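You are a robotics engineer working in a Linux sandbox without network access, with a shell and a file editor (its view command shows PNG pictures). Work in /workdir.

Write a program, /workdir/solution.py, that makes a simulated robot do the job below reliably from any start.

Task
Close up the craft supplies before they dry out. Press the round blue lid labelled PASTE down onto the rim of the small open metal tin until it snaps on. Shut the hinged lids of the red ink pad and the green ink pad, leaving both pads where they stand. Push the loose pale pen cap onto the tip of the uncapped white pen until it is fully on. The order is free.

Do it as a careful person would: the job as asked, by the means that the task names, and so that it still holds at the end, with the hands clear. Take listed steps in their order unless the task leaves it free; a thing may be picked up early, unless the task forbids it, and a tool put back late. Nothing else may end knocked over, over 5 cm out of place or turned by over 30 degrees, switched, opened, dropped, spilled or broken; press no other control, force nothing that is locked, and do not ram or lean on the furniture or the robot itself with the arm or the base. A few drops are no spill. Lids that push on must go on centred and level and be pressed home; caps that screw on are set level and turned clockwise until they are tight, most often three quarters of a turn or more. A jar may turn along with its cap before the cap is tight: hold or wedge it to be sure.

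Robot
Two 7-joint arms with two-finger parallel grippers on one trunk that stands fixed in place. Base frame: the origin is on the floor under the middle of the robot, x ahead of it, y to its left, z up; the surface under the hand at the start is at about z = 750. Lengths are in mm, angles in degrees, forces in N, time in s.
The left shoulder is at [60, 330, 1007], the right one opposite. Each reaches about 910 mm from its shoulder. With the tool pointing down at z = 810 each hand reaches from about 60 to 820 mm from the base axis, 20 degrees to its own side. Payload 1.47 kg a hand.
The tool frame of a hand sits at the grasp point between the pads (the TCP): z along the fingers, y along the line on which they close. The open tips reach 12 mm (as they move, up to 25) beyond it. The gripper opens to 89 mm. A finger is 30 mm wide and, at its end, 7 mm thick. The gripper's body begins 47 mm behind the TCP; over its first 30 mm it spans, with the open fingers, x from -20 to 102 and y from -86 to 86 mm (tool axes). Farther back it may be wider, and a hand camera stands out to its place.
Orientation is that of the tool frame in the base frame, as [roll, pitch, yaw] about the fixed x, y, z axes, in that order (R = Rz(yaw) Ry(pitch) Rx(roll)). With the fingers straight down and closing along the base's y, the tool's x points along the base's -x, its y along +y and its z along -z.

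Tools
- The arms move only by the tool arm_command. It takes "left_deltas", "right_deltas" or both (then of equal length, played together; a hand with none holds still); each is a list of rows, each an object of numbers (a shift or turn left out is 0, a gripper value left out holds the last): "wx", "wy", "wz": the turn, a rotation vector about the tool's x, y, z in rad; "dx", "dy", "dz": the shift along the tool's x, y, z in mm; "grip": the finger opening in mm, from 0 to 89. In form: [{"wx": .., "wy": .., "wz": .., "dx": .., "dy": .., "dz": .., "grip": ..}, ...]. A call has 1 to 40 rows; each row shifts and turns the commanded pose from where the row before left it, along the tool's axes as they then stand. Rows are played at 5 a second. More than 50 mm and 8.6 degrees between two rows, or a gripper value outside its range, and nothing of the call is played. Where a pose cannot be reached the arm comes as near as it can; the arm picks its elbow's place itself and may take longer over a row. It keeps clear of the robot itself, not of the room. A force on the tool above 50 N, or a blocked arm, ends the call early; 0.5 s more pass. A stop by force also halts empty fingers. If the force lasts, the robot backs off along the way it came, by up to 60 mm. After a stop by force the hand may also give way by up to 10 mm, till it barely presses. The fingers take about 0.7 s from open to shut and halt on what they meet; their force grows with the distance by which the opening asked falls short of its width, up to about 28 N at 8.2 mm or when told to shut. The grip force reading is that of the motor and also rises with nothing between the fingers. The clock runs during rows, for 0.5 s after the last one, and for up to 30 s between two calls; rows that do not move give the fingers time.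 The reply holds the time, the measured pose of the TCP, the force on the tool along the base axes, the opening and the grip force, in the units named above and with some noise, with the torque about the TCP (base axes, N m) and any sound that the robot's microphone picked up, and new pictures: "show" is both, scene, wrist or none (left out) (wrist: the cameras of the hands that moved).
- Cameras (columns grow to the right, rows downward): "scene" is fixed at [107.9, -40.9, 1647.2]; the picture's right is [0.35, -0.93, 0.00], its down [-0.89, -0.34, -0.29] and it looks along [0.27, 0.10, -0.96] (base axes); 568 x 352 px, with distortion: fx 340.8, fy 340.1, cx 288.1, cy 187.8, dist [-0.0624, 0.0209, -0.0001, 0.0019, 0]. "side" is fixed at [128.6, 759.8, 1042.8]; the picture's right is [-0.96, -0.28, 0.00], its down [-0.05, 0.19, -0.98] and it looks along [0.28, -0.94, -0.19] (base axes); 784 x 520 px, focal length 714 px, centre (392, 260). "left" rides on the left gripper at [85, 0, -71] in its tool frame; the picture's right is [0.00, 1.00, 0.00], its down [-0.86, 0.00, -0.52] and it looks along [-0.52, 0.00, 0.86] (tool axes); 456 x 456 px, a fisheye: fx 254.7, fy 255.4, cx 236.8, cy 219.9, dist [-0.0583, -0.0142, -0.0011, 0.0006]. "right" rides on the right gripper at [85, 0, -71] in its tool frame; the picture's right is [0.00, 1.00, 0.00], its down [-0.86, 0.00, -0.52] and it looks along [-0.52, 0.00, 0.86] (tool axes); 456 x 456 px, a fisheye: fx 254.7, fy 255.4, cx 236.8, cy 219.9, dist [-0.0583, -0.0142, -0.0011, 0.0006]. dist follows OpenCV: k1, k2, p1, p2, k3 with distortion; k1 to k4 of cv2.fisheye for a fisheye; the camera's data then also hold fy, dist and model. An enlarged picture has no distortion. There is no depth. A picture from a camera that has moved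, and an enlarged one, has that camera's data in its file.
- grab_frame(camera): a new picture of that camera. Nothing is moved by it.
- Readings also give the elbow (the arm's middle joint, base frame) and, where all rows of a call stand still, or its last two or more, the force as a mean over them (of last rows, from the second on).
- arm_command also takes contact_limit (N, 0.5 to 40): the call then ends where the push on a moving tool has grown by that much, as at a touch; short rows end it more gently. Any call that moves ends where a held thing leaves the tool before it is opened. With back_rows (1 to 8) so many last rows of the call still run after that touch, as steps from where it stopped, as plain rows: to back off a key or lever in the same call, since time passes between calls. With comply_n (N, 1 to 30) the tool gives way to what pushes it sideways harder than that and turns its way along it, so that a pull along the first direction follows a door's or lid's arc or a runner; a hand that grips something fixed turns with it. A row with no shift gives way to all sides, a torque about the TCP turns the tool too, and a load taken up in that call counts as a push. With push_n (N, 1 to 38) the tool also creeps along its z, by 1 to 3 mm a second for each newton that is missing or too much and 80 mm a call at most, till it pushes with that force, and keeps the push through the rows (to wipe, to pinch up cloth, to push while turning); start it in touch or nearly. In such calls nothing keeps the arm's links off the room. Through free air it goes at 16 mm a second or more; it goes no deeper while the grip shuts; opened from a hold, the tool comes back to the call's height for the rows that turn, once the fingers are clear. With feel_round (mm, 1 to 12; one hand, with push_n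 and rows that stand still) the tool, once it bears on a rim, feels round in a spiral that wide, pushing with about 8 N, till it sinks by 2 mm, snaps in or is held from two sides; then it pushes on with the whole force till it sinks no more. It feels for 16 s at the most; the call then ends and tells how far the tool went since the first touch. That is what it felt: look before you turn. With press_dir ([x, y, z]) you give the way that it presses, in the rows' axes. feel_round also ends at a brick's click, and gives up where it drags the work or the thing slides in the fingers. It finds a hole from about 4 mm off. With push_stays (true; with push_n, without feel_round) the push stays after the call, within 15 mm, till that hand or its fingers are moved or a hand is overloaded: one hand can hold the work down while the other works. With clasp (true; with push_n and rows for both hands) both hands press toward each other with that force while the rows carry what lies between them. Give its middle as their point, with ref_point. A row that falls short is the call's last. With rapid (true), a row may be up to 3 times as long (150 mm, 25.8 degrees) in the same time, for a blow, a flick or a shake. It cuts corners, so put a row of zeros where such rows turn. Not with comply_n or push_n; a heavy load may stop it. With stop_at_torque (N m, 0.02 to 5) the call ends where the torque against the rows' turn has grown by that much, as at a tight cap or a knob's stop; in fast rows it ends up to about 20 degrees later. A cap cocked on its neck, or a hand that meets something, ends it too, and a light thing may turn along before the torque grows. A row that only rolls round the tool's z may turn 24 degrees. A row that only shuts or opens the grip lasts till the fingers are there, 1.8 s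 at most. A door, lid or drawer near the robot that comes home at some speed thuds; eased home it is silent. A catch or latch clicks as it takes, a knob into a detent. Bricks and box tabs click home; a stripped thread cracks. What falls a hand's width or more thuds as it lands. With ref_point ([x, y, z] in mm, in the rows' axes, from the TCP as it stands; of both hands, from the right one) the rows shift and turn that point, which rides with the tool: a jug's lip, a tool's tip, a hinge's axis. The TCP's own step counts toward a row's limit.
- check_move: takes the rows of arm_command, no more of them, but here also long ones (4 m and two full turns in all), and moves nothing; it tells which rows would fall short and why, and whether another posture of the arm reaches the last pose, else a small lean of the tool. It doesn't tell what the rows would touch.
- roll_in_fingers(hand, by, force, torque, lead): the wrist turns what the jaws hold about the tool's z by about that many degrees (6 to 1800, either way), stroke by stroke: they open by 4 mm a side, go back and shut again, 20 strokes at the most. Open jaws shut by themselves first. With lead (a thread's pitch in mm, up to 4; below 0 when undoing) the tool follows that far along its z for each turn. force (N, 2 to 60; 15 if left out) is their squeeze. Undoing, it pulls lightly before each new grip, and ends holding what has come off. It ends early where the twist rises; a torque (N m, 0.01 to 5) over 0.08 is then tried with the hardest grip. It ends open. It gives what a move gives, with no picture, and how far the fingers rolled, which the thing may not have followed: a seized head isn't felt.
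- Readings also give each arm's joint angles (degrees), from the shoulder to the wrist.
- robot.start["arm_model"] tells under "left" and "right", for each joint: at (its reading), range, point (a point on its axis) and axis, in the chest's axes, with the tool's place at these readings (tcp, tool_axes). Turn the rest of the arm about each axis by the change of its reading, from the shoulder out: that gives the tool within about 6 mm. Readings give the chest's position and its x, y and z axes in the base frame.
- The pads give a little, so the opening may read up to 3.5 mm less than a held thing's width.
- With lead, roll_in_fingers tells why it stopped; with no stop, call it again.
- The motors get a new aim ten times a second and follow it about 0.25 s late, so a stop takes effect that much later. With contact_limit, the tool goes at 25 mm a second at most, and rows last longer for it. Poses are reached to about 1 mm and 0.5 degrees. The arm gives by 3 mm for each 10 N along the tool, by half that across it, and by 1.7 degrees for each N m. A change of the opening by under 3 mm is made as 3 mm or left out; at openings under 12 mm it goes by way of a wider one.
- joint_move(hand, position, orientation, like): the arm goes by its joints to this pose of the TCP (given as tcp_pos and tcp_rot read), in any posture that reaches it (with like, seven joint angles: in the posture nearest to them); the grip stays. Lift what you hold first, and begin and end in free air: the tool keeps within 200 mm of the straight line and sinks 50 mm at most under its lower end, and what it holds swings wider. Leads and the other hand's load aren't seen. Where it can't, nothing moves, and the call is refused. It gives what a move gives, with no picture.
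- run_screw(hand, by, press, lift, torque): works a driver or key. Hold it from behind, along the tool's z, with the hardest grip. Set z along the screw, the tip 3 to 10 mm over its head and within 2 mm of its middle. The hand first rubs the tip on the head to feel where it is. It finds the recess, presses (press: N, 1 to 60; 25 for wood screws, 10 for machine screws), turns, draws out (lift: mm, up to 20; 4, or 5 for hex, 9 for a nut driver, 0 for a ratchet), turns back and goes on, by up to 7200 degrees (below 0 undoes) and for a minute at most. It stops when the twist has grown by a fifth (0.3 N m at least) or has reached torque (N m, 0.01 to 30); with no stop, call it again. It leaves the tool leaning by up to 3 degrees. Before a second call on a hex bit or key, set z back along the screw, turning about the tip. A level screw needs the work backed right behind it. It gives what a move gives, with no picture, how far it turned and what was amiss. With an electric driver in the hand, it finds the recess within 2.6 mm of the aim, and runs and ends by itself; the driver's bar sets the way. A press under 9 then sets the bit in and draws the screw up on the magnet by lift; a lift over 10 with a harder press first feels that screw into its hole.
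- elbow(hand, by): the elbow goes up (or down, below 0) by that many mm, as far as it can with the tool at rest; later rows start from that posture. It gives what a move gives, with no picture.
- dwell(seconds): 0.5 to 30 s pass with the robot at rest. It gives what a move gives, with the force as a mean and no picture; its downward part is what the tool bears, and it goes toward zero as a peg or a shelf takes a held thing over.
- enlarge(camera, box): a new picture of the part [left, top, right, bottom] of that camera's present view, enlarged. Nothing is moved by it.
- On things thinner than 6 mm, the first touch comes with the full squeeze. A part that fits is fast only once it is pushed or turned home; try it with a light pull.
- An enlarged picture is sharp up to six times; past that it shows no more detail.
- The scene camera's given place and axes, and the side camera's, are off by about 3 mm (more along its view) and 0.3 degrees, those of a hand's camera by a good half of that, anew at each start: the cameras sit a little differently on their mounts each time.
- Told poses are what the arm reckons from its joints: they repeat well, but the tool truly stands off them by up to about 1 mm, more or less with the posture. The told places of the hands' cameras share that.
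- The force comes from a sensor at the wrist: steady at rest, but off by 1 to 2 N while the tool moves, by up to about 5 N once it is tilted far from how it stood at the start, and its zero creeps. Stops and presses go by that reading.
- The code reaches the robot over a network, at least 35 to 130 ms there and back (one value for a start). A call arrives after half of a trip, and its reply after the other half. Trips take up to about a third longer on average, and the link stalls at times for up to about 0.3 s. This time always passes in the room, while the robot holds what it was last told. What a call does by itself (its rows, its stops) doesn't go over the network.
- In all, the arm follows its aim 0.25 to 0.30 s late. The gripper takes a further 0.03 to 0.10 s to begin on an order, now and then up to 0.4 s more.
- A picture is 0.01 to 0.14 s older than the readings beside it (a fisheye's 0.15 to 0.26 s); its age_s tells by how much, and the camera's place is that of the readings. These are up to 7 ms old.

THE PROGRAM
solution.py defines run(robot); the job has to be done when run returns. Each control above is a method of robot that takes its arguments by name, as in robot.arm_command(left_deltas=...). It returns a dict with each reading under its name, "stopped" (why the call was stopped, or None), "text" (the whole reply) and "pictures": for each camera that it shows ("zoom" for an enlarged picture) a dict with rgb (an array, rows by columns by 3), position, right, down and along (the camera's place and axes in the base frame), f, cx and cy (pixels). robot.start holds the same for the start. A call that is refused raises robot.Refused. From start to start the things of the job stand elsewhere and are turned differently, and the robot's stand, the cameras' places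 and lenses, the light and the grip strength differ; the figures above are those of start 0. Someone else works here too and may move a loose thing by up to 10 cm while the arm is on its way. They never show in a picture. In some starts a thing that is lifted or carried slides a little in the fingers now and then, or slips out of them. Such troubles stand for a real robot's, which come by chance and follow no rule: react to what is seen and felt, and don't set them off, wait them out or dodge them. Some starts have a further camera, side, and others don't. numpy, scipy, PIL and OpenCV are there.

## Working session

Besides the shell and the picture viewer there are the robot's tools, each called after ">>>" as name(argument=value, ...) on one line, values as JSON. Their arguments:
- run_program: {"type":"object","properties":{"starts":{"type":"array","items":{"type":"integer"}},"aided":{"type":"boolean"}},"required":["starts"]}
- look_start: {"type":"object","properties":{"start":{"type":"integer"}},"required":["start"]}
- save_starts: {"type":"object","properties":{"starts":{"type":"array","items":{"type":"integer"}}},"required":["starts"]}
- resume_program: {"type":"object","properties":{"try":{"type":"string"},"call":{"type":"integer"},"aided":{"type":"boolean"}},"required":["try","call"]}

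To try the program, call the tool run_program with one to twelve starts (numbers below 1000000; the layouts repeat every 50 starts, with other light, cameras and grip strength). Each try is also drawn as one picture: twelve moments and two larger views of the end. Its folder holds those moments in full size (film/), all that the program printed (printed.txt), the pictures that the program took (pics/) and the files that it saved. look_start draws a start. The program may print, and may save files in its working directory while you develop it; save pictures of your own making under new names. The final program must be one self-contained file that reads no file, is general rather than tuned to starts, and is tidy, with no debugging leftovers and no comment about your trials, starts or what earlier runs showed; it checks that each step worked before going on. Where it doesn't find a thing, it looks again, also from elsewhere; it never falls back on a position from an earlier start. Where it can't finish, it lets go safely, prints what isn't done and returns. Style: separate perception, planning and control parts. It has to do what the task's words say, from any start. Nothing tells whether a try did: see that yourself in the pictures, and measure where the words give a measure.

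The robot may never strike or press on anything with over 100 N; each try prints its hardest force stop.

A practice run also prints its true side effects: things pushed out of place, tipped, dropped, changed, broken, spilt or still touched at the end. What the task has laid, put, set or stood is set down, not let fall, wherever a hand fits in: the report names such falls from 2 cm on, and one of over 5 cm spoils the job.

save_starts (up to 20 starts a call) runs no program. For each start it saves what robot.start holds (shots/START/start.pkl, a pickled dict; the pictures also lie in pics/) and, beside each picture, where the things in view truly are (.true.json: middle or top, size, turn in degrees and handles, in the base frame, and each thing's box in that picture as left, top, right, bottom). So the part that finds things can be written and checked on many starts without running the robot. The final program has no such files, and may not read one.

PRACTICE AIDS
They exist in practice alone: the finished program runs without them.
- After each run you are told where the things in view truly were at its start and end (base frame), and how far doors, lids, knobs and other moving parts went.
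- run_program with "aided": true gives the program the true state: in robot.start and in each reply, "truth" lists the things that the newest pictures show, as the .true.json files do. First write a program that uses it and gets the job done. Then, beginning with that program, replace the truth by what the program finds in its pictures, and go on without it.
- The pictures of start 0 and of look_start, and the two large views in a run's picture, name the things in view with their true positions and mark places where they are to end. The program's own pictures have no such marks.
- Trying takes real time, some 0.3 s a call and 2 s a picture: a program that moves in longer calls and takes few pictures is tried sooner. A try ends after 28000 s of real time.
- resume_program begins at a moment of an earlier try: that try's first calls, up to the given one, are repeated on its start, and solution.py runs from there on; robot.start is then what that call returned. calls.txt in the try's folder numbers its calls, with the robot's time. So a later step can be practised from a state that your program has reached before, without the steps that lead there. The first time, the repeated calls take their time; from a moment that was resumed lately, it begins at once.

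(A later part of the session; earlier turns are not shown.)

>>> run_program(starts=[1,0], aided=true)

```text
start 1: the program ran to its end; ended at 1386 s after 810 calls; force stops 0; side effects: none; picture: runs/015_start1/film.png
truly, at the start (base frame, mm): paste tin middle [351.0, 189.0, 761.0], turned -42.0 degrees; lid of the red ink pad middle [479.0, 200.0, 789.0], turned to 95.0 degrees (shut 0.0, open 125.0); lid of the green ink pad middle [478.0, -240.0, 789.0], turned to 95.0 degrees (shut 0.0, open 125.0); white pen middle [446.0, 7.0, 754.0], turned -102.0 degrees; leaf sticker middle [630.0, 201.0, 771.0], its own corners [[623.0, 214.0, 771.0], [623.0, 197.0, 770.0], [637.0, 187.0, 771.0], [636.0, 204.0, 771.0]], 100% lying open; orange flower sticker middle [627.0, 244.0, 771.0], its own corners [[614.0, 252.0, 771.0], [612.0, 239.0, 771.0], [638.0, 235.0, 771.0], [636.0, 254.0, 771.0]], 100% lying open; pink flower sticker middle [649.0, 175.0, 771.0], its own corners [[641.0, 188.0, 771.0], [637.0, 168.0, 770.0], [657.0, 163.0, 771.0], [660.0, 183.0, 771.0]], 100% lying open; red ink pad middle [440.0, 200.0, 756.0], turned -90.0 degrees; amber flower sticker middle [658.0, 217.0, 771.0], its own corners [[648.0, 229.0, 771.0], [646.0, 208.0, 771.0], [672.0, 211.0, 772.0], [669.0, 226.0, 772.0]], 100% lying open; olive sprig sticker middle [663.0, 259.0, 772.0], its own corners [[655.0, 273.0, 772.0], [653.0, 244.0, 772.0], [670.0, 248.0, 772.0], [674.0, 273.0, 772.0]], 100% lying open; leaf sticker middle [688.0, 190.0, 772.0], its own corners [[682.0, 199.0, 772.0], [681.0, 176.0, 771.0], [693.0, 182.0, 772.0], [694.0, 203.0, 772.0]], 100% lying open; green ink pad middle [440.0, -240.0, 756.0], turned -90.0 degrees; flower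 sticker book middle [684.0, 234.0, 761.0], turned -59.0 degrees; green elastic of the sticker book middle [691.0, 152.0, 755.0], its own corners [[665.0, 142.0, 751.0], [669.0, 130.0, 751.0], [684.0, 138.0, 752.0], [728.0, 183.0, 759.0]], 61% lying open; mint flower sticker middle [714.0, 212.0, 772.0], its own corners [[708.0, 224.0, 772.0], [706.0, 201.0, 772.0], [724.0, 203.0, 772.0], [723.0, 221.0, 773.0]], 100% lying open; scrap of backing paper middle [585.0, -285.0, 751.0], its own corners [[565.0, -269.0, 752.0], [573.0, -308.0, 752.0], [605.0, -301.0, 751.0], [596.0, -262.0, 751.0]], 100% lying open
truly, at the end (base frame, mm): paste tin middle [351.0, 189.0, 761.0], turned -42.0 degrees; lid of the red ink pad middle [438.0, 200.0, 765.0], turned to -0.0 degrees (shut 0.0, open 125.0); lid of the green ink pad middle [438.0, -240.0, 765.0], turned to -0.0 degrees (shut 0.0, open 125.0); white pen middle [394.0, 36.0, 755.0], turned -107.0 degrees; green ink pad middle [438.0, -240.0, 756.0], turned -90.0 degrees; paste tin lid middle [351.0, 189.0, 771.0], turned -110.0 degrees; red ink pad middle [438.0, 200.0, 756.0], turned -90.0 degrees; scrap of backing paper middle [585.0, -285.0, 751.0], its own corners [[565.0, -269.0, 752.0], [573.0, -308.0, 752.0], [605.0, -301.0, 751.0], [596.0, -262.0, 751.0]], 100% lying open; scrap of backing paper middle [610.0, -330.0, 751.0], its own corners [[594.0, -305.0, 752.0], [581.0, -323.0, 752.0], [626.0, -355.0, 753.0], [639.0, -337.0, 753.0]], 100% lying open; cover of the dark sticker book middle [659.0, 397.0, 760.0], turned to -0.0 degrees (shut 0.0, open 183.0); dark sticker book middle [659.0, 396.0, 755.0], turned -57.0 degrees; orange flower sticker middle [627.0, 244.0, 771.0], its own corners [[614.0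, 252.0, 771.0], [612.0, 239.0, 771.0], [638.0, 235.0, 771.0], [636.0, 254.0, 771.0]], 100% lying open; buy gifts sticker middle [617.0, -213.0, 753.0], its own corners [[616.0, -200.0, 753.0], [605.0, -229.0, 753.0], [618.0, -225.0, 753.0], [630.0, -196.0, 753.0]], 100% lying open; olive sprig sticker middle [663.0, 259.0, 772.0], its own corners [[655.0, 273.0, 772.0], [653.0, 244.0, 772.0], [670.0, 248.0, 772.0], [674.0, 273.0, 772.0]], 100% lying open; leaf sticker middle [630.0, 201.0, 771.0], its own corners [[623.0, 214.0, 771.0], [623.0, 197.0, 770.0], [637.0, 187.0, 771.0], [636.0, 204.0, 771.0]], 100% lying open; red gift tag middle [620.0, 600.0, 751.0], turned -82.0 degrees
truly, parts that move: lid of the red ink pad turns from 0 (shut) to 125 (open) degrees: 95 at the start, -0 to 95 on the way, -0 at the end; lid of the green ink pad turns from 0 (shut) to 125 (open) degrees: 95 at the start, -0 to 95 on the way, -0 at the end; cover of the dark sticker book turns from 0 (shut) to 183 (open) degrees: -0 at the start, -0 to -0 on the way, -0 at the end; sprung leg of the tweezers turns from 0 (shut) to 4 (open) degrees: -0 at the start, -0 to -0 on the way, -0 at the end; planner cover turns from 0 (shut) to 178 (open) degrees: -0 at the start, -0 to -0 on the way, -0 at the end
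276.0], 0.39), ([567.0, 211.0], 0.33)]
#790 1349s L swing<travel<park<take             [379.9, 399.9, 960.5] y-160.0 F[-0.9, -0.2, 0.0] w88.4 q[-12, -28, 0, 144, 0, 64, 8] 
#791 1352s R swing<travel<look<locate           [345.8, 17.1, 930.1] y-10.2 F[0.2, 0.6, -0.3] w88.8 q[39, -2, 11, 125, 0, 56, -119] 
#792 1354s R travel<look<locate<bring_cap       [346.3, 16.9, 848.8] y-10.4 F[0.3, 0.7, -0.4] w88.8 
   v793 MEASURE cap [344.0, 17.0, 755.0] -> None  T[349.0, 50.0, 756.0] y-107.0 t90
#794 1355s R lift_clear<travel<park<take        [346.2, 16.7, 930.2] y-10.3 F[0.1, 0.5, -0.6] w88.8 
#795 1358s R swing<travel<park<take             [380.2, -400.9, 959.9] y159.9 F[0.1, 0.3, -0.1] w88.8 q[-11, -28, -1, 144, 0, 63, 8] 
#796 1360s L swing<travel<look<locate           [611.4, 145.6, 930.0] y119.9 F[-0.9, -0.6, 0.0] w88.4 q[15, 23, 4, 92, -2, 64, -40] 
#797 1362s L travel<look<locate<bring_cap       [611.7, 146.1, 849.3] y120.1 F[-0.6, -0.5, 0.3] w88.4 
   v798 MEASURE cap [612.0, 146.0, 755.0] -> None  T[349.0, 50.0, 756.0] y-107.0 t90
#799 1364s L lift_clear<travel<park<take        [611.9, 145.9, 930.2] y120.1 F[-0.6, -0.5, 0.1] w88.4 
#800 1366s L swing<travel<park<take             [380.2, 399.1, 960.5] y-160.2 F[-0.5, -0.5, 0.0] w88.4 q[-11, -28, -1, 144, 0, 64, 8] 
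#801 1370s R swing<travel<look<locate           [448.7, -275.7, 930.5] y-0.0 F[0.1, 0.3, -0.2] w88.8 q[11, -12, -3, 136, -1, 56, -171] 
#802 1372s R travel<look<locate<bring_cap       [448.7, -275.8, 848.8] y-0.1 F[-0.1, 0.2, -0.1] w88.8 
   v803 MEASURE cap [447.0, -276.0, 755.0] -> None  T[349.0, 50.0, 756.0] y-107.0 t90
#804 1373s R lift_clear<travel<park<take        [448.2, -275.5, 929.7] y-0.1 F[0.0, 0.4, -0.3] w88.8 
#805 1378s R swing<travel<park<take             [381.0, -400.1, 960.0] y160.1 F[0.1, 0.5, -0.3] w88.8 q[-12, -28, 0, 144, 0, 63, 8] 
#806 1380s L swing<travel<look<locate           [567.4, 210.3, 930.4] y120.1 F[-0.6, -0.5, 0.1] w88.4 q[12, 12, 1, 109, 0, 60, -46] 
#807 1382s L travel<look<locate<bring_cap       [566.6, 211.3, 849.2] y120.1 F[-0.7, -0.3, 0.0] w88.4 
   v808 MEASURE cap [567.0, 211.0, 755.0] -> None  T[349.0, 50.0, 756.0] y-107.0 t90
While capping the pen: the cap wasn't found.
#809 1383s L lift_clear<let_go                  [566.5, 212.3, 930.5] y120.1 F[-0.5, -0.5, 0.0] w88.4 
#810 1386s L swing<travel<park                  [380.0, 399.5, 959.9] y-160.0 F[-0.4, -0.2, -0.3] w88.4 q[-12, -28, 0, 144, 0, 63, 8] 
Not done: capping the pen
END real 1435s calls 810

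start 0: the program ran to its end; ended at 1009 s after 635 calls; force stops 0; side effects: none; picture: runs/015_start0/film.png
truly, at the start (base frame, mm): paste tin middle [602.0, -17.0, 761.0], turned -147.0 degrees; lid of the red ink pad middle [429.0, 250.0, 789.0], turned to 95.0 degrees (shut 0.0, open 125.0); lid of the green ink pad middle [428.0, -190.0, 789.0], turned to 95.0 degrees (shut 0.0, open 125.0); white pen middle [396.0, 58.0, 754.0], turned -102.0 degrees; green ink pad middle [390.0, -190.0, 756.0], turned -90.0 degrees; scrap of backing paper middle [535.0, -235.0, 751.0], its own corners [[515.0, -219.0, 752.0], [523.0, -258.0, 752.0], [555.0, -251.0, 751.0], [546.0, -212.0, 751.0]], 100% lying open; buy gifts sticker middle [567.0, -163.0, 753.0], its own corners [[566.0, -150.0, 753.0], [555.0, -179.0, 753.0], [568.0, -175.0, 753.0], [580.0, -146.0, 753.0]], 100% lying open; scrap of backing paper middle [560.0, -280.0, 751.0], its own corners [[544.0, -255.0, 752.0], [531.0, -273.0, 752.0], [576.0, -305.0, 753.0], [589.0, -287.0, 753.0]], 100% lying open; robin sticker middle [615.0, -191.0, 753.0], its own corners [[603.0, -181.0, 753.0], [604.0, -208.0, 753.0], [624.0, -205.0, 753.0], [625.0, -177.0, 753.0]], 100% lying open; bake cookies sticker middle [604.0, -139.0, 753.0], its own corners [[604.0, -124.0, 753.0], [590.0, -159.0, 753.0], [604.0, -153.0, 753.0], [618.0, -118.0, 753.0]], 100% lying open; sticker palette board middle [624.0, -171.0, 751.0], turned -117.0 degrees; holly sticker middle [636.0, -150.0, 753.0], its own corners [[627.0, -143.0, 753.0], [631.0, -166.0, 753.0], [640.0, -165.0, 753.0], [646.0, -137.0, 753.0]], 100% lying open; white pen cap middle [321.0, -95.0, 755.0], turned -180.0 degrees; paste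 tin lid middle [420.0, -20.0, 754.0], turned -90.0 degrees; fir tree sticker middle [653.0, -211.0, 753.0], its own corners [[640.0, -197.0, 753.0], [639.0, -216.0, 753.0], [666.0, -223.0, 753.0], [666.0, -206.0, 753.0]], 100% lying open; red ink pad middle [390.0, 250.0, 756.0], turned -90.0 degrees
truly, at the end (base frame, mm): paste tin middle [603.0, -18.0, 761.0], turned -148.0 degrees; lid of the red ink pad middle [389.0, 250.0, 765.0], turned to -0.0 degrees (shut 0.0, open 125.0); lid of the green ink pad middle [389.0, -190.0, 765.0], turned to -0.0 degrees (shut 0.0, open 125.0); white pen middle [389.0, 54.0, 755.0], turned 79.0 degrees; red ink pad middle [389.0, 250.0, 756.0], turned -90.0 degrees; orange flower sticker middle [577.0, 294.0, 771.0], its own corners [[564.0, 302.0, 771.0], [562.0, 289.0, 771.0], [588.0, 285.0, 771.0], [586.0, 304.0, 771.0]], 100% lying open; green ink pad middle [389.0, -190.0, 756.0], turned -90.0 degrees; scrap of backing paper middle [560.0, -280.0, 751.0], its own corners [[544.0, -255.0, 752.0], [531.0, -273.0, 752.0], [576.0, -305.0, 753.0], [589.0, -287.0, 753.0]], 100% lying open; cover of the dark sticker book middle [609.0, 447.0, 760.0], turned to -0.0 degrees (shut 0.0, open 183.0); scrap of backing paper middle [535.0, -235.0, 751.0], its own corners [[515.0, -219.0, 752.0], [523.0, -258.0, 752.0], [555.0, -251.0, 751.0], [546.0, -212.0, 751.0]], 100% lying open; dark sticker book middle [609.0, 446.0, 755.0], turned -57.0 degrees; olive sprig sticker middle [613.0, 309.0, 772.0], its own corners [[605.0, 323.0, 772.0], [603.0, 294.0, 772.0], [620.0, 298.0, 772.0], [624.0, 323.0, 772.0]], 100% lying open; leaf sticker middle [580.0, 251.0, 771.0], its own corners [[573.0, 264.0, 771.0], [573.0, 247.0, 770.0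], [587.0, 237.0, 771.0], [586.0, 254.0, 771.0]], 100% lying open; amber flower sticker middle [608.0, 267.0, 771.0], its own corners [[598.0, 279.0, 771.0], [596.0, 258.0, 771.0], [622.0, 261.0, 772.0], [619.0, 276.0, 772.0]], 100% lying open; amber flower sticker middle [640.0, 336.0, 773.0], its own corners [[630.0, 346.0, 773.0], [630.0, 326.0, 772.0], [650.0, 326.0, 773.0], [655.0, 340.0, 773.0]], 100% lying open; pink flower sticker middle [599.0, 225.0, 771.0], its own corners [[591.0, 238.0, 771.0], [587.0, 218.0, 770.0], [607.0, 213.0, 771.0], [610.0, 233.0, 771.0]], 100% lying open
truly, parts that move: lid of the red ink pad turns from 0 (shut) to 125 (open) degrees: 95 at the start, -0 to 95 on the way, -0 at the end; lid of the green ink pad turns from 0 (shut) to 125 (open) degrees: 95 at the start, -0 to 95 on the way, -0 at the end; cover of the dark sticker book turns from 0 (shut) to 183 (open) degrees: -0 at the start, -0 to -0 on the way, -0 at the end; sprung leg of the tweezers turns from 0 (shut) to 4 (open) degrees: -0 at the start, -0 to -0 on the way, -0 at the end
 
#615 973s R travel<look<locate<locate_pen      [382.8, 54.5, 898.6] y169.4 F[-0.1, 0.1, 0.0] w88.9 
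   v616 MEASURE pen [398.0, 52.0, 754.0] -> [398.1, 51.8, 754.5] y-10.8 s0.67 o0 ov0 n[0.0, 0.0]  T[389.0, 54.0, 755.0] y79.0 t90
#617 978s R travel<look<locate<bring_cap       [489.7, 37.3, 848.4] y168.4 F[0.0, -0.3, -0.1] w88.9 
   v618 MEASURE cap [491.0, 37.0, 755.0] -> None  T[436.0, 45.0, 755.0] y78.0 t90
#619 979s R lift_clear<travel<park<take        [489.8, 37.7, 930.2] y168.4 F[0.1, 0.0, -0.3] w88.9 
#620 981s R swing<travel<park<take             [379.2, -400.1, 959.0] y160.2 F[0.2, 0.1, 0.0] w88.9 q[-12, -28, -1, 145, 0, 63, 7] 
#621 983s L swing<travel<look<guesses          [517.2, 10.4, 1063.8] y135.0 F[-0.1, 0.5, 0.0] w88.9 q[36, 16, -1, 80, 0, 84, -10] 
   LEADS cap []
#623 986s L swing<travel<look<locate           [698.0, 376.5, 931.3] y119.8 F[0.3, 0.1, 0.1] w88.9 q[-13, 36, 13, 73, -8, 72, -60] 
#624 989s L travel<look<locate<bring_cap       [718.2, 378.1, 849.0] y119.8 F[0.1, 0.3, 0.0] w88.9 
   v625 MEASURE cap [718.0, 378.0, 755.0] -> None  T[436.0, 45.0, 755.0] y78.0 t90
#626 990s L lift_clear<travel<park<take        [698.2, 376.6, 930.0] y119.8 F[-0.1, 0.2, -0.3] w88.9 
#627 993s L swing<travel<park<take             [379.7, 399.5, 959.9] y-160.0 F[-0.1, -0.1, -0.2] w88.9 q[-12, -28, 0, 144, 0, 63, 8] 
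#628 995s R swing<travel<look<locate           [599.3, -108.3, 929.9] y160.1 F[0.0, -0.1, -0.2] w88.9 q[29, 24, -8, 92, 3, 64, 40] 
#629 998s R travel<look<locate<bring_cap       [599.2, -107.6, 849.1] y160.1 F[-0.1, -0.2, 0.1] w88.9 
   v630 MEASURE cap [600.0, -108.0, 755.0] -> None  T[436.0, 45.0, 755.0] y78.0 t90
#631 999s R lift_clear<travel<look<locate      [599.1, -108.5, 930.2] y160.1 F[0.0, 0.0, 0.2] w88.9 
#632 1003s R swing<travel<look<locate           [365.2, 233.0, 930.1] y0.0 F[-0.2, -0.1, -0.3] w88.9 q[54, 36, 11, 72, -7, 72, -115] 
#633 1004s R travel<look<locate<bring_cap       [391.0, 280.3, 857.0] y-0.1 F[-0.1, -0.4, -0.5] w88.9 right hand out of reach, approached as far as the arm can: row 3 (row 3: the arm would meet the other arm; short by 8.0 mm and 0.0 degrees)
While capping the pen: the right hand didn't get through: out of reach.
#634 1006s R lift_clear<let_go                  [366.0, 232.5, 929.7] y-0.2 F[-0.3, -0.1, -0.1] w88.9 
#635 1009s R swing<travel<park                  [379.3, -400.1, 960.1] y159.9 F[-0.2, 0.1, 0.2] w88.9 q[-12, -28, 0, 144, 0, 63, 8] 
Not done: capping the pen
END real 1055s calls 635
```

```bash
cd /workdir; for s in 1 0; do echo == $s; grep -n "While\|AIMOFF" runs/015_start$s/printed.txt | cut -c1-150 | head -20; done; n=$(grep -n "locate_pen" runs/015_start1/printed.txt | head -1 | cut -d: -f1); sed -n "$n,$((n+85))p" runs/015_start1/printed.txt | cut -c1-220
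```

```text
== 1
190:While capping the pen: the cap isn't fully on.
289:While capping the pen: the pen isn't where it was.
428:While capping the pen: the cap wasn't found.
509:While capping the pen: the cap wasn't found.
590:While capping the pen: the cap wasn't found.
673:While capping the pen: the cap wasn't found.
755:While capping the pen: the cap wasn't found.
== 0
188:While capping the pen: the cap isn't fully on.
190:   AIMOFF [0.4 1.3 1.1] 0.1
262:While capping the pen: the cap wasn't found.
331:   AIMOFF [ 0.6 -0.6  1.3] 0.2
338:While capping the pen: the cap wasn't found.
413:While capping the pen: the cap wasn't found.
488:While capping the pen: the cap wasn't found.
570:While capping the pen: the right hand didn't get through: out of reach.
592:While capping the pen: the right hand didn't get through: out of reach.
#117 174s L travel<look<locate<locate_pen      [455.5, 4.9, 898.4] y-12.1 F[-0.4, 0.0, -0.1] w88.4 
   v118 MEASURE pen [441.0, 8.0, 754.0] -> [444.8, 7.4, 754.5] y-11.4 s0.75 o0 ov0 n[0.0, 0.0]  T[446.0, 7.0, 754.0] y-102.0 t90
#119 176s L lift_clear<travel<park<take        [455.6, 4.2, 930.5] y-12.1 F[-0.4, -0.2, 0.0] w88.4 
#120 180s L swing<travel<park<take             [380.2, 400.3, 959.7] y-159.9 F[-0.1, -0.3, -0.1] w88.4 q[-12, -28, 0, 144, 0, 63, 8] 
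#121 183s R swing<travel<look<locate           [430.6, 9.7, 930.4] y168.5 F[0.2, 0.2, -0.2] w88.8 q[41, 8, 2, 113, 0, 59, 54] 
#122 184s R travel<look<locate<locate_pen      [430.3, 10.3, 898.4] y168.5 F[0.1, 0.1, -0.1] w88.8 
   v123 MEASURE pen [445.0, 7.0, 754.0] -> [444.8, 7.1, 754.5] y-11.4 s0.70 o0 ov0 n[0.0, 0.0]  T[446.0, 7.0, 754.0] y-102.0 t90
#124 186s R lift_clear<travel<look<locate      [429.8, 10.3, 929.7] y168.5 F[0.4, 0.0, -0.4] w88.8 
#125 189s R swing<travel<look<locate           [370.4, -146.4, 930.4] y89.9 F[0.4, 0.3, -0.2] w88.8 q[31, -19, 0, 142, 0, 56, 121] 
#126 190s R travel<look<locate<bring_cap       [370.6, -146.0, 849.1] y90.1 F[0.2, 0.0, -0.2] w88.8 
   v127 MEASURE cap [370.0, -147.0, 755.0] -> [369.5, -146.2, 755.0] y90.0 s0.72 o0 ov0 n[0.0, 0.0]  T[371.0, -145.0, 755.0] y-180.0 t90
#128 192s R travel<grasp<bring_cap<cap_pen     [369.2, -154.2, 812.9] y90.1 F[0.3, 0.2, 0.0] w88.8 
#129 193s R grip<grasp<bring_cap<cap_pen       [369.3, -154.2, 813.0] y90.1 F[0.3, 0.2, 0.0] w21.5 
#130 195s R touch_down<grasp<bring_cap<cap_pen [369.6, -154.2, 782.0] y90.1 F[0.4, 0.2, 0.2] w21.5 
#131 197s R touch_down<grasp<bring_cap<cap_pen [369.5, -154.2, 775.1] y90.1 F[0.3, 0.2, 0.3] w21.5 CONTACT
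#132 198s R touch_down<grasp<bring_cap<cap_pen [369.6, -154.2, 775.1] y90.1 F[-0.6, -0.1, 2.9] w21.5 
#133 199s R grasp<bring_cap<cap_pen            [369.3, -154.1, 775.9] y90.1 F[0.2, 0.3, -0.1] w21.5 
#134 200s R grip<close_on<grasp<bring_cap      [369.5, -154.2, 777.0] y90.1 F[-0.7, -0.4, 3.0] w10.0 
#135 202s R rise<carry<bring_cap<cap_pen       [369.5, -154.2, 793.1] y90.1 F[0.0, 0.3, -0.2] w9.6 
#136 204s R turn_to<carry<bring_cap<cap_pen    [369.5, -154.1, 793.0] y168.6 F[0.3, 0.1, -0.2] w9.6 
#137 207s R carry<bring_cap<cap_pen            [548.5, -13.6, 793.1] y168.5 F[0.2, 0.1, -0.1] w9.6 
#138 208s R touch_down<bring_cap<cap_pen       [548.2, -14.0, 783.7] y168.5 F[0.3, 0.3, -0.3] w9.6 
#139 210s R touch_down<bring_cap<cap_pen       [548.7, -13.9, 777.2] y168.5 F[0.2, 0.1, 0.1] w9.6 CONTACT
#140 211s R touch_down<bring_cap<cap_pen       [548.7, -13.8, 777.2] y168.5 F[-0.7, -0.3, 2.3] w9.6 
#141 212s R bring_cap<cap_pen                  [548.5, -13.9, 777.8] y168.5 F[0.2, 0.2, 0.0] w9.6 
#142 216s L swing<travel<back_pen<cap_pen      [339.3, 28.0, 930.3] y-11.5 F[-0.3, -0.1, 0.0] w88.4 q[44, -8, 4, 132, 0, 56, -145] oF[0.2, -0.2, -0.1] 
#143 217s L travel<back_pen<cap_pen            [340.1, 28.8, 899.8] y-11.4 F[-0.2, -0.4, 0.0] w88.4 oF[0.1, 0.1, -0.1] 
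   v144 MEASURE pen [445.0, 7.0, 754.0] -> [446.2, 7.4, 754.5] y-11.4 s0.89 o0 ov0 n[0.0, 0.0]  T[446.0, 7.0, 754.0] y-102.0 t90
#145 219s L grip<back_pen<cap_pen              [340.0, 28.7, 900.0] y-11.4 F[-0.2, -0.1, 0.1] w0.0 oF[0.0, 0.1, -0.1] 
#146 221s L back_pen<cap_pen                   [357.0, 25.1, 811.9] y-11.4 F[-0.1, -0.3, -0.1] w0.0 oF[0.4, 0.4, -0.2] 
#147 223s L touch_down<back_pen<cap_pen        [356.8, 24.8, 780.9] y-11.4 F[0.2, -0.4, 0.0] w0.0 oF[0.5, 0.3, -0.3] 
#148 225s L touch_down<back_pen<cap_pen        [356.6, 24.9, 774.4] y-11.4 F[-0.1, -0.1, 0.3] w0.0 oF[0.3, 0.4, -0.4] CONTACT
#149 226s L touch_down<back_pen<cap_pen        [356.6, 24.8, 774.4] y-11.4 F[-0.6, 0.4, 2.7] w0.0 oF[0.2, 0.3, -0.3] 
#150 228s L back_pen<cap_pen                   [365.1, 23.4, 775.4] y-11.4 F[-0.1, -0.3, -0.1] w0.0 oF[0.3, 0.5, -0.3] 
#151 229s R push_cap_on<cap_pen                [545.5, -13.1, 777.9] y168.5 F[0.1, 0.1, -0.2] w9.6 oF[-0.2, -0.3, -0.1] 
#152 230s R push_cap_on<cap_pen                [542.0, -12.5, 777.3] y168.5 F[0.2, 0.2, -0.2] w9.6 oF[0.0, -0.1, -0.2] 
#153 231s R push_cap_on<cap_pen                [539.8, -12.0, 777.4] y168.5 F[0.3, 0.1, -0.1] w9.6 oF[-0.1, 0.1, -0.1] 
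#154 232s R push_cap_on<cap_pen                [536.8, -10.9, 777.3] y168.5 F[0.2, 0.0, 0.1] w9.6 oF[0.0, -0.2, -0.2] 
#155 234s R push_cap_on<cap_pen                [533.3, -10.5, 778.1] y168.5 F[0.3, 0.3, -0.4] w9.6 oF[-0.2, -0.1, -0.1] 
#156 235s R push_cap_on<cap_pen                [531.0, -10.2, 777.9] y168.5 F[0.2, 0.3, -0.1] w9.6 oF[-0.2, -0.2, 0.0] 
#157 236s R push_cap_on<cap_pen                [527.9, -9.5, 777.9] y168.5 F[0.7, 0.0, -0.6] w9.6 oF[-0.8, 0.1, 0.1] 
#158 237s R push_cap_on<cap_pen                [526.0, -10.5, 778.0] y168.4 F[3.1, -0.4, -0.4] w9.6 oF[-3.4, 0.3, 0.5] 
#159 240s R rock_cap<push_cap_on<cap_pen       [526.2, -9.3, 778.0] y168.8 F[4.3, -0.9, -0.3] w9.6 oF[-4.1, 0.6, 0.6] 
#160 242s R rock_cap<push_cap_on<cap_pen       [526.0, -9.7, 777.9] y168.4 F[4.2, -0.3, -0.4] w9.6 oF[-4.2, 0.3, 0.4] 
#161 245s R rock_cap<push_cap_on<cap_pen       [526.0, -9.3, 777.7] y168.7 F[4.8, -0.9, -0.3] w9.6 oF[-4.3, 0.6, 1.0] 
#162 247s R rock_cap<push_cap_on<cap_pen       [525.7, -9.7, 777.9] y168.5 F[4.8, -1.0, -0.3] w9.6 oF[-4.7, 0.8, 1.1] 
#163 250s R rock_cap<push_cap_on<cap_pen       [524.8, -9.4, 777.3] y168.4 F[0.3, 0.3, -0.1] w9.6 oF[-0.1, -0.1, 0.1] 
#164 251s R push_cap_on<cap_pen                [521.7, -8.8, 777.1] y168.5 F[0.2, 0.3, 0.0] w9.6 oF[-0.1, -0.4, 0.0] 
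#165 252s R push_cap_on<cap_pen                [519.0, -7.9, 777.3] y168.5 F[0.5, 0.2, -0.1] w9.6 oF[-0.2, -0.2, -0.1] 
#166 253s R push_cap_on<cap_pen                [516.0, -7.0, 777.1] y168.5 F[0.4, 0.3, -0.1] w9.6 oF[-0.2, -0.2, 0.1] 
#167 255s R push_cap_on<cap_pen                [512.7, -6.2, 777.2] y168.5 F[-0.1, 0.1, 0.2] w9.6 oF[-0.1, -0.2, 0.0] 
#168 256s R push_cap_on<cap_pen                [510.0, -6.1, 777.4] y168.5 F[0.0, 0.4, 0.0] w9.6 oF[-0.3, -0.2, 0.0] 
#169 257s R push_cap_on<cap_pen                [507.7, -5.4, 777.1] y168.5 F[0.1, 0.5, 0.0] w9.6 oF[-0.3, -0.1, 0.1] 
#170 258s R push_cap_on<cap_pen                [504.3, -4.5, 777.3] y168.5 F[0.0, 0.2, 0.0] w9.6 oF[-0.3, -0.3, 0.1] 
#171 259s R push_cap_on<cap_pen                [501.8, -4.7, 777.4] y168.5 F[0.6, 0.1, -0.2] w9.6 oF[-0.5, -0.2, 0.1] 
#172 260s R push_cap_on<cap_pen                [500.5, -4.2, 778.1] y168.4 F[3.2, -0.3, -0.4] w9.6 oF[-3.0, 0.3, 0.8] 
#173 262s R push_cap_on<cap_pen                [499.2, -4.1, 778.8] y168.2 F[5.7, -0.5, -0.7] w9.6 oF[-5.0, 0.7, 1.8] 
#174 263s R push_cap_on<cap_pen                [497.9, -4.6, 778.8] y168.1 F[8.1, -1.3, -0.2] w9.6 oF[-6.8, 1.1, 2.5] 
#175 264s R push_cap_on<cap_pen                [496.9, -5.0, 779.4] y168.0 F[10.3, -1.6, -0.5] w9.6 oF[-8.6, 1.5, 3.4] 
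#176 265s R push_cap_on<cap_pen                [494.8, -4.6, 779.8] y168.0 F[11.5, -2.3, -1.5] w9.6 oF[-10.7, 1.9, 4.7] heard: snap
#177 266s R push_cap_on<cap_pen                [493.7, -5.0, 780.4] y167.9 F[13.9, -2.6, -1.5] w9.6 oF[-12.1, 2.4, 5.4] 
#178 268s R push_cap_on<cap_pen                [496.9, -5.8, 778.6] y168.1 F[6.2, -0.5, -0.7] w9.6 oF[-6.5, 0.4, 1.2] 
#179 269s L push_cap_on<cap_pen                [353.0, 24.8, 775.4] y-11.4 F[-0.3, -0.4, -0.1] w0.0 oF[0.3, 0.1, -0.2] 
#180 270s L rise<release<cap_pen               [353.2, 25.2, 819.5] y-11.4 F[-0.4, -0.5, 0.0] w0.0 oF[0.3, 0.3, -0.4] 
#181 271s R grip<release<cap_pen               [493.2, -4.5, 777.8] y168.4 F[0.3, 0.1, -0.2] w21.8 
#182 273s R rise<release<cap_pen               [493.3, -4.7, 819.7] y168.4 F[0.3, 0.1, -0.1] w21.8 
#183 274s L rise<lift_clear<travel<park        [352.6, 25.4, 850.1] y-11.4 F[-0.5, -0.4, -0.2] w0.0 
#184 275s L lift_clear<travel<park<take        [353.4, 24.9, 930.5] y-11.4 F[-0.2, -0.6, -0.1] w0.0 
#185 279s L swing<travel<park<take             [379.8, 400.2, 960.2] y-159.9 F[-0.2, -0.4, 0.1] w0.0 q[-11, -28, -2, 144, 0, 64, 8] 
#186 280s R rise<travel<look<locate            [493.7, -4.4, 860.2] y168.4 F[0.1, 0.1, 0.1] w21.8 
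#187 281s R travel<look<locate<locate_pen      [429.7, 10.6, 898.4] y168.4 F[0.3, 0.2, -0.2] w21.8 
#188 283s R grip<look<locate<locate_pen        [429.8, 10.6, 898.3] y168.4 F[0.3, 0.1, -0.2] w88.8 
   v189 MEASURE pen [445.0, 7.0, 754.0] -> [441.1, -1.1, 754.5] y-11.2 s0.72 o0 ov0 n[0.0, 0.0]  T[437.0, 1.0, 755.0] y78.0 t90
While capping the pen: the cap isn't fully on.
#190 288s R lift_clear<let_go                  [429.3, 10.8, 929.5] y168.4 F[0.2, 0.3, -0.2] w88.8 
#191 289s R travel<look<locate<locate_pen      [425.7, 2.3, 898.2] y168.4 F[0.0, 0.2, 0.0] w88.8 
   v192 MEASURE pen [441.0, -1.0, 754.0] -> [431.8, 1.1, 754.5] y169.2 s0.67 o0 ov0 n[0.0, 0.0]  T[437.0, 1.0, 755.0] y78.0 t90
#193 293s R lift_clear<travel<park<take        [426.1, 2.6, 929.6] y168.4 F[0.2, 0.1, -0.1] w88.8 
#194 295s R swing<travel<park<take             [379.6, -400.7, 960.2] y159.8 F[0.2, 0.4, 0.0] w88.8 q[-12, -28, 0, 144, 0, 63, 8] 
#195 299s L swing<travel<look<locate           [446.5, -1.7, 930.0] y-10.8 F[-0.1, -0.4, 0.1] w0.0 q[35, 9, 6, 112, -1, 59, -149] 
#196 300s L travel<look<locate<locate_pen      [446.3, -1.4, 898.6] y-10.7 F[-0.2, -0.4, 0.0] w0.0 
#197 301s L grip<look<locate<locate_pen        [446.3, -1.5, 898.8] y-10.7 F[-0.1, -0.5, 0.1] w88.8 
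   v198 MEASURE pen [432.0, 1.0, 754.0] -> [440.9, -0.2, 754.5] y169.8 s0.55 o0 ov0 n[0.0, 0.0]  T[437.0, 1.0, 755.0] y78.0 t90
#199 306s L lift_clear<travel<look<locate      [446.2, -1.6, 930.2] y-10.7 F[-0.1, -0.1, -0.1] w88.8 
#200 310s L swing<travel<look<locate           [540.0, -12.3, 930.4] y168.7 F[-0.2, -0.6, 0.1] w88.8 q[42, 25, -8, 90, 4, 65, 22] 
#201 312s L travel<look<locate<bring_cap       [539.4, -12.3, 849.0] y168.6 F[-0.2, -0.5, 0.3] w88.8 
```

```bash
cd /workdir && for r in 009 010 011; do echo == $r; grep -v "^ *T " runs/${r}_start0/printed.txt | cut -c1-170 | tail -22; done; n=$(grep -n "push_cap_on" runs/015_start0/printed.txt | head -1 | cut -d: -f1); sed -n "$((n-20)),$((n+42))p" runs/015_start0/printed.txt | cut -c1-180
```

```text
== 009
yaw1 [7.5, -2.2, 2.1] [-8.1, 1.8, 4.2] [] None ov 16.1 lat -1.2 dz 1.0 tilt 90 89
yaw-1 [7.8, -2.3, 0.6] [-7.8, 1.6, 4.1] [] None ov 16.3 lat -0.3 dz 1.0 tilt 90 89
yaw-1 [9.1, -1.4, 0.4] [-7.8, 1.6, 4.1] [] None ov 15.7 lat 1.9 dz 1.0 tilt 89 89
yaw1 [8.2, -1.2, 0.2] [-8.0, 1.6, 4.3] [] None ov 16.5 lat 0.7 dz 1.0 tilt 89 89
pitch1 [8.7, -1.4, 0.1] [-8.1, 1.7, 4.3] [] None ov 16.5 lat 0.7 dz 2.0 tilt 86 90
pitch-1 [7.5, -2.7, 1.9] [-8.3, 1.7, 4.2] [] None ov 16.5 lat 0.7 dz 1.0 tilt 90 89
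pitch-1 [6.9, -3.3, 5.7] [-8.2, 1.8, 4.1] [] None ov 15.5 lat 0.9 dz 1.0 tilt 93 88
pitch1 [0.7, -0.9, 3.4] [0.6, 1.3, -0.3] [] None ov 25.7 lat 0.8 dz 0.0 tilt 90 89
push [1.9, -1.6, 2.9] [-0.7, 1.4, 0.6] [] None ov 27.9 lat 1.4 dz 0.0 tilt 90 89
push [1.9, -1.4, 3.1] [-1.5, 1.1, 1.1] [] None ov 31.0 lat 1.7 dz 0.0 tilt 90 89
push [1.9, -1.6, 3.4] [-0.4, 0.5, -0.2] [] None ov 34.0 lat 1.1 dz 0.0 tilt 90 89
push [2.3, -1.8, 3.1] [-0.7, 0.9, -0.2] [] None ov 36.9 lat 0.5 dz 0.0 tilt 90 89
push [3.0, -2.1, 2.4] [-1.5, 1.4, 0.2] [] None ov 39.1 lat 1.0 dz 0.0 tilt 90 89
push [3.4, -2.5, 2.7] [-1.9, 1.0, -0.2] [] None ov 42.2 lat 1.4 dz 0.0 tilt 90 89
push [5.4, -2.2, 2.4] [-4.2, 1.5, 1.1] [] None ov 43.2 lat 1.2 dz 0.0 tilt 90 89
push [7.2, -1.7, 1.2] [-5.3, 1.8, 1.8] [] None ov 43.0 lat 0.2 dz 0.0 tilt 90 89
push [8.9, -2.9, 1.5] [-7.3, 2.2, 3.5] ['heard: snap'] None ov 44.2 lat 1.0 dz 0.0 tilt 90 89
push [11.1, -3.6, 1.7] [-9.4, 3.0, 3.8] [] None ov 44.2 lat 1.0 dz 0.0 tilt 89 89
push [14.1, -3.2, 1.0] [-12.0, 3.0, 5.2] [] None ov 44.2 lat 1.0 dz 0.0 tilt 89 89
push [16.5, -4.4, 0.8] [-14.9, 3.8, 6.9] [] None ov 44.2 lat 1.0 dz 0.0 tilt 89 89
push [19.5, -3.3, -2.3] [-17.1, 3.9, 7.7] [] None ov 44.2 lat 1.0 dz 0.0 tilt 89 89
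push [22.0, -5.3, 0.8] [-18.5, 4.3, 6.3] [] None ov 43.9 lat -0.0 dz 0.0 tilt 89 89
== 010
-1 -1 ov 25.5 [-0.8 -0.6] [-0.1, 0.0, -0.2] 
-1 -2 ov 25.9 [-2.9  0.4] [0.0, 0.3, -0.3] 
-1 -3 ov 25.0 [-2.7  0.2] [-0.1, 0.2, -0.3] 
ov -14.5 lat -0.9 dz -7.0 tilt 79 90
-2 1 ov 25.9 [ 0.7 -1.6] [0.0, 0.1, -0.2] 
-2 0 ov 25.1 [-0.7 -1. ] [0.0, 0.1, -0.3] 
-2 -1 ov 25.9 [-1.4 -1.5] [0.2, 0.5, -0.1] 
-2 -2 ov 17.3 [-3.1 -0.9] [-0.8, 0.0, -0.2] STOP
-2 -3 ov 17.4 [-2.9 -1.6] [-0.7, 0.1, 0.0] STOP
ov 20.4 lat -0.1 dz -11.0 tilt 90 90
-3 1 ov 17.6 [ 0.8 -1.7] [-0.9, -0.2, -0.3] STOP
-3 0 ov 17.2 [-0.9 -1.6] [-0.7, -0.1, -0.1] STOP
-3 -1 ov 17.4 [-2.4 -2.3] [-1.2, 0.0, 0.0] STOP
-3 -2 ov 17.2 [-4.  -1.8] [-0.7, 0.1, 0.1] STOP
-3 -3 ov 17.7 [-3.7 -1.5] [-1.0, 0.2, -0.2] STOP
ov 11.2 lat -0.2 dz -10.0 tilt 90 90
-4 1 ov 17.6 [-0.4 -2. ] [-1.3, 0.1, 0.0] 
-4 0 ov -16.1 [-1.1 -2.2] [0.1, 0.0, -0.2] STOP
-4 -1 ov -16.9 [-2.9 -2. ] [0.1, 0.0, -0.2] STOP
-4 -2 ov -16.8 [-2.3 -2.3] [0.1, 0.1, -0.3] STOP
-4 -3 ov -17.0 [-3.5 -2.4] [0.0, 0.1, -0.2] STOP
ov 8.3 lat 0.4 dz -8.0 tilt 94 90
== 011
ov -8.8 lat 2.0 dz 2.0 tilt 90 90 [163.38549308   0.88918495   0.7       ]
-0.5 0.6 yaw [3.9, 5.0, 4.8, 4.3] ov 15.9 [3.6, -0.2, 1.6] None
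-0.5 0.6 pitch [2.7, -0.1] ov 20.8 [-1.2, -1.0, 1.7] None
-0.5 0.6 half [2.9, 4.6, -0.3] ov 20.4 [-0.8, 0.6, 2.6] None
ov 21.8 lat 1.6 dz 0.0 tilt 90 89
-2.8 0.3 yaw [3.1, 4.0, 3.9, 3.7] ov 15.9 [4.0, 0.7, 2.0] None
-2.8 0.3 pitch [2.7, 2.6, 4.5, 3.5] ov 15.7 [3.8, -1.1, 4.3] None
-2.8 0.3 half [0.9] ov 15.1 [3.9, -0.2, 3.6] None
ov 16.5 lat 0.7 dz 1.0 tilt 90 89
0.3 1.4 yaw [2.3, 3.7, 3.3, 3.2] ov 15.9 [4.0, -0.4, 2.3] None
0.3 1.4 pitch [2.2, -0.5] ov 19.3 [-0.7, -1.9, 3.5] None
0.3 1.4 half [2.7, -0.5] ov 19.0 [-1.5, -0.5, 3.4] None
ov 20.8 lat 1.8 dz 1.0 tilt 90 89
-0.6 1.2 yaw [2.3, 3.5, 3.0, 2.9] ov 15.9 [2.2, -0.3, 2.6] None
-0.6 1.2 pitch [0.5] ov 15.6 [2.8, -0.9, 2.8] None
-0.6 1.2 half [1.0, 0.1] ov 17.4 [1.0, -0.4, 2.6] None
ov 17.7 lat 1.5 dz 1.0 tilt 90 89
-0.8 1.4 yaw [0.8] ov 15.6 [3.1, -1.2, 2.3] None
-0.8 1.4 pitch [1.4, -0.0] ov 17.4 [-1.7, -1.6, 4.3] None
-0.8 1.4 half [1.7, -0.1] ov 18.3 [-0.8, 0.5, 2.7] None
ov 18.7 lat 1.3 dz 1.0 tilt 90 89
#135 207s R touch_down<grasp<bring_cap<cap_pen [320.2, -103.7, 775.1] y90.0 F[0.3, -0.4, 0.3] w21.7 CONTACT
#136 208s R touch_down<grasp<bring_cap<cap_pen [320.3, -103.7, 775.1] y90.0 F[-0.4, -1.0, 2.7] w21.7 
#137 209s R grasp<bring_cap<cap_pen            [319.9, -103.6, 776.0] y90.0 F[0.1, -0.3, 0.2] w21.7 
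#138 210s R grip<close_on<grasp<bring_cap      [319.7, -103.7, 775.9] y90.0 F[0.3, 0.0, -0.2] w9.5 
#139 211s R rise<carry<bring_cap<cap_pen       [320.0, -103.9, 793.2] y90.0 F[0.2, -0.2, -0.6] w9.5 
#140 214s R turn_to<carry<bring_cap<cap_pen    [319.9, -103.8, 793.2] y168.4 F[0.0, -0.2, -0.3] w9.5 
#141 217s R carry<bring_cap<cap_pen            [497.8, 35.9, 793.4] y168.3 F[0.1, -0.4, -0.4] w9.5 
#142 218s R touch_down<bring_cap<cap_pen       [498.0, 36.0, 782.6] y168.3 F[-0.1, 0.0, -0.3] w9.5 
#143 220s R touch_down<bring_cap<cap_pen       [498.5, 36.5, 775.8] y168.3 F[0.1, -0.7, 0.0] w9.5 CONTACT
#144 222s R touch_down<bring_cap<cap_pen       [498.6, 36.5, 775.8] y168.3 F[-0.2, -0.8, 1.9] w9.5 
#145 222s R bring_cap<cap_pen                  [498.3, 36.1, 776.6] y168.3 F[0.0, -0.4, -0.3] w9.5 
#146 226s L swing<travel<back_pen<cap_pen      [290.0, 78.9, 929.5] y-11.5 F[0.0, 0.3, -0.2] w88.9 q[48, -23, -1, 146, -1, 57, -144] oF[0.0, -0.3, -0.2] 
#147 227s L travel<back_pen<cap_pen            [289.9, 79.1, 899.7] y-11.4 F[0.0, 0.1, -0.2] w88.9 oF[0.0, -0.3, -0.2] 
   v148 MEASURE pen [395.0, 57.0, 754.0] -> [397.5, 57.9, 754.5] y-11.2 s0.91 o0 ov0 n[0.0, 0.0]  T[396.0, 58.0, 754.0] y-102.0 t90
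#149 230s L grip<back_pen<cap_pen              [289.9, 79.0, 899.9] y-11.4 F[-0.1, 0.2, -0.2] w0.0 oF[0.0, -0.4, -0.2] 
#150 231s L back_pen<cap_pen                   [307.1, 76.2, 811.6] y-11.5 F[-0.1, 0.2, 0.0] w0.0 oF[-0.2, -0.1, -0.2] 
#151 233s L touch_down<back_pen<cap_pen        [306.5, 75.6, 781.3] y-11.5 F[-0.2, 0.0, -0.1] w0.0 oF[-0.2, -0.1, -0.2] 
#152 235s L touch_down<back_pen<cap_pen        [306.9, 75.3, 774.3] y-11.5 F[-0.1, 0.3, 0.3] w0.0 oF[-0.1, 0.0, -0.1] CONTACT
#153 236s L touch_down<back_pen<cap_pen        [306.9, 75.2, 774.3] y-11.5 F[-0.5, 1.0, 2.6] w0.0 oF[-0.3, 0.0, -0.1] 
#154 238s L back_pen<cap_pen                   [314.9, 73.8, 775.5] y-11.5 F[-0.4, 0.1, -0.4] w0.0 oF[-0.4, 0.0, -0.2] 
#155 239s R push_cap_on<cap_pen                [495.1, 37.1, 776.8] y168.3 F[0.0, -0.2, -0.4] w9.5 oF[-0.3, 0.0, -0.2] 
#156 240s R push_cap_on<cap_pen                [492.8, 37.3, 776.5] y168.3 F[0.0, -0.3, -0.3] w9.5 oF[-0.4, 0.1, -0.3] 
#157 242s R push_cap_on<cap_pen                [489.1, 38.2, 776.5] y168.3 F[0.0, -0.3, -0.4] w9.5 oF[-0.2, 0.2, -0.3] 
#158 243s R push_cap_on<cap_pen                [486.5, 38.4, 776.4] y168.3 F[-0.1, -0.2, 0.0] w9.5 oF[-0.3, 0.2, -0.2] 
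#159 244s R push_cap_on<cap_pen                [483.8, 39.6, 776.4] y168.3 F[0.0, -0.4, -0.3] w9.5 oF[-0.3, 0.2, -0.2] 
#160 245s R push_cap_on<cap_pen                [480.9, 39.9, 776.8] y168.3 F[-0.1, -0.3, -0.5] w9.5 oF[-0.2, 0.0, -0.4] 
#161 246s R push_cap_on<cap_pen                [478.0, 40.9, 776.8] y168.3 F[0.1, -0.1, -0.1] w9.5 oF[-0.2, 0.1, -0.3] 
#162 248s R push_cap_on<cap_pen                [475.0, 41.2, 776.7] y168.3 F[0.3, -0.3, -0.2] w9.5 oF[-0.2, 0.2, -0.3] 
#163 249s R push_cap_on<cap_pen                [472.0, 42.2, 776.6] y168.3 F[0.1, -0.4, 0.0] w9.5 oF[-0.3, 0.1, -0.3] 
#164 250s R push_cap_on<cap_pen                [469.5, 42.0, 776.5] y168.3 F[0.4, -0.7, -0.6] w9.5 oF[-0.2, 0.2, -0.3] 
#165 251s R push_cap_on<cap_pen                [466.4, 43.0, 776.3] y168.3 F[-0.1, -0.3, -0.6] w9.5 oF[-0.3, 0.2, -0.4] 
#166 252s R push_cap_on<cap_pen                [462.7, 43.5, 776.6] y168.3 F[1.1, -0.6, -0.6] w9.5 oF[-1.3, 0.4, -0.3] 
#167 253s R push_cap_on<cap_pen                [461.2, 43.8, 776.6] y168.3 F[2.6, -0.7, -1.1] w9.5 oF[-2.5, 0.7, 0.4] 
#168 255s R push_cap_on<cap_pen                [459.1, 44.0, 777.3] y168.2 F[3.7, -1.5, -1.7] w9.5 oF[-3.6, 0.7, 0.8] 
#169 256s R push_cap_on<cap_pen                [456.8, 44.8, 777.1] y168.2 F[4.6, -1.8, -2.1] w9.5 oF[-4.4, 1.3, 1.2] 
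#170 257s R push_cap_on<cap_pen                [454.5, 44.5, 776.9] y168.2 F[5.2, -1.7, -1.9] w9.5 oF[-5.4, 1.1, 1.5] 
#171 258s R push_cap_on<cap_pen                [452.4, 45.1, 776.9] y168.1 F[6.2, -1.6, -2.2] w9.5 oF[-6.2, 1.3, 2.0] 
#172 259s R push_cap_on<cap_pen                [450.0, 45.3, 777.0] y168.0 F[6.5, -1.4, -2.3] w9.5 oF[-7.1, 1.4, 2.4] 
#173 261s R push_cap_on<cap_pen                [447.5, 45.9, 776.9] y168.0 F[7.7, -2.2, -2.6] w9.5 oF[-7.8, 1.6, 2.9] 
#174 262s R push_cap_on<cap_pen                [445.6, 45.9, 777.6] y167.8 F[8.9, -1.9, -2.7] w9.5 oF[-9.3, 1.5, 3.3] heard: snap
#175 263s R push_cap_on<cap_pen                [444.9, 46.0, 777.9] y167.7 F[11.0, -2.2, -2.6] w9.5 oF[-10.8, 2.0, 4.2] 
#176 264s R push_cap_on<cap_pen                [447.9, 45.4, 777.5] y168.0 F[5.0, -0.9, -2.1] w9.5 oF[-5.1, 0.5, 1.6] 
#177 265s L push_cap_on<cap_pen                [304.4, 75.8, 775.8] y-11.5 F[0.1, 0.1, -0.1] w0.0 oF[-0.3, -0.4, -0.6] 
#178 267s L rise<release<cap_pen               [304.3, 76.0, 819.8] y-11.5 F[-0.2, 0.0, -0.5] w0.0 oF[-0.3, -0.4, -0.7] 
#179 268s R grip<release<cap_pen               [444.5, 46.6, 777.1] y168.3 F[-0.2, -0.3, -0.6] w21.7 
#180 269s R rise<release<cap_pen               [444.9, 46.4, 820.2] y168.3 F[-0.1, -0.2, -0.3] w21.7 
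#181 270s L rise<lift_clear<travel<park        [304.2, 76.3, 849.9] y-11.5 F[0.0, 0.0, -0.3] w0.0 
#182 271s L lift_clear<travel<park<take        [304.5, 76.7, 929.6] y-11.5 F[-0.1, 0.2, -0.3] w0.0 
#183 275s L swing<travel<park<take             [379.7, 400.4, 960.5] y-160.1 F[-0.1, 0.1, -0.2] w0.0 q[-10, -28, -2, 144, -1, 63, 8] 
#184 276s R rise<travel<look<locate            [445.1, 46.7, 860.5] y168.3 F[0.2, -0.5, -0.4] w21.7 
#185 278s R travel<look<locate<locate_pen      [379.9, 60.6, 898.9] y168.3 F[-0.1, -0.5, -0.5] w21.7 
#186 279s R grip<look<locate<locate_pen        [380.0, 60.5, 898.7] y168.3 F[0.0, -0.5, -0.4] w88.9 
   v187 MEASURE pen [395.0, 57.0, 754.0] -> [398.4, 51.3, 754.5] y-11.0 s0.71 o0 ov0 n[0.0, 0.0]  T[389.0, 54.0, 755.0] y79.0 t90
While capping the pen: the cap isn't fully on.
#188 284s R lift_clear<let_go                  [380.1, 61.4, 931.1] y168.3 F[0.2, -0.4, -0.3] w88.9 
   AIMOFF [0.4 1.3 1.1] 0.1
#189 285s R travel<look<locate<locate_pen      [383.8, 54.8, 899.2] y168.8 F[0.0, -0.5, -0.5] w88.9 
   v190 MEASURE pen [398.0, 51.0, 754.0] -> [398.3, 51.4, 754.5] y-10.8 s0.68 o0 ov0 n[0.0, 0.0]  T[389.0, 54.0, 755.0] y79.0 t90
#191 290s R travel<look<locate<bring_cap       [490.1, 38.3, 849.3] y168.3 F[0.0, -0.5, -0.4] w88.9 
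   v192 MEASURE cap [491.0, 37.0, 755.0] -> None  T[436.0, 45.0, 755.0] y78.0 t90
#193 292s R lift_clear<travel<park<take        [490.1, 38.0, 930.5] y168.3 F[0.1, -0.4, -0.6] w88.9 
#194 294s R swing<travel<park<take             [380.6, -399.5, 959.7] y160.3 F[0.0, -0.6, -0.3] w88.9 q[-12, -28, 0, 144, 0, 63, 8] 
#195 296s L swing<travel<look<guesses          [518.0, 9.6, 1064.2] y134.8 F[0.0, 0.1, -0.3] w0.0 q[35, 16, 0, 80, 0, 84, -10] 
```

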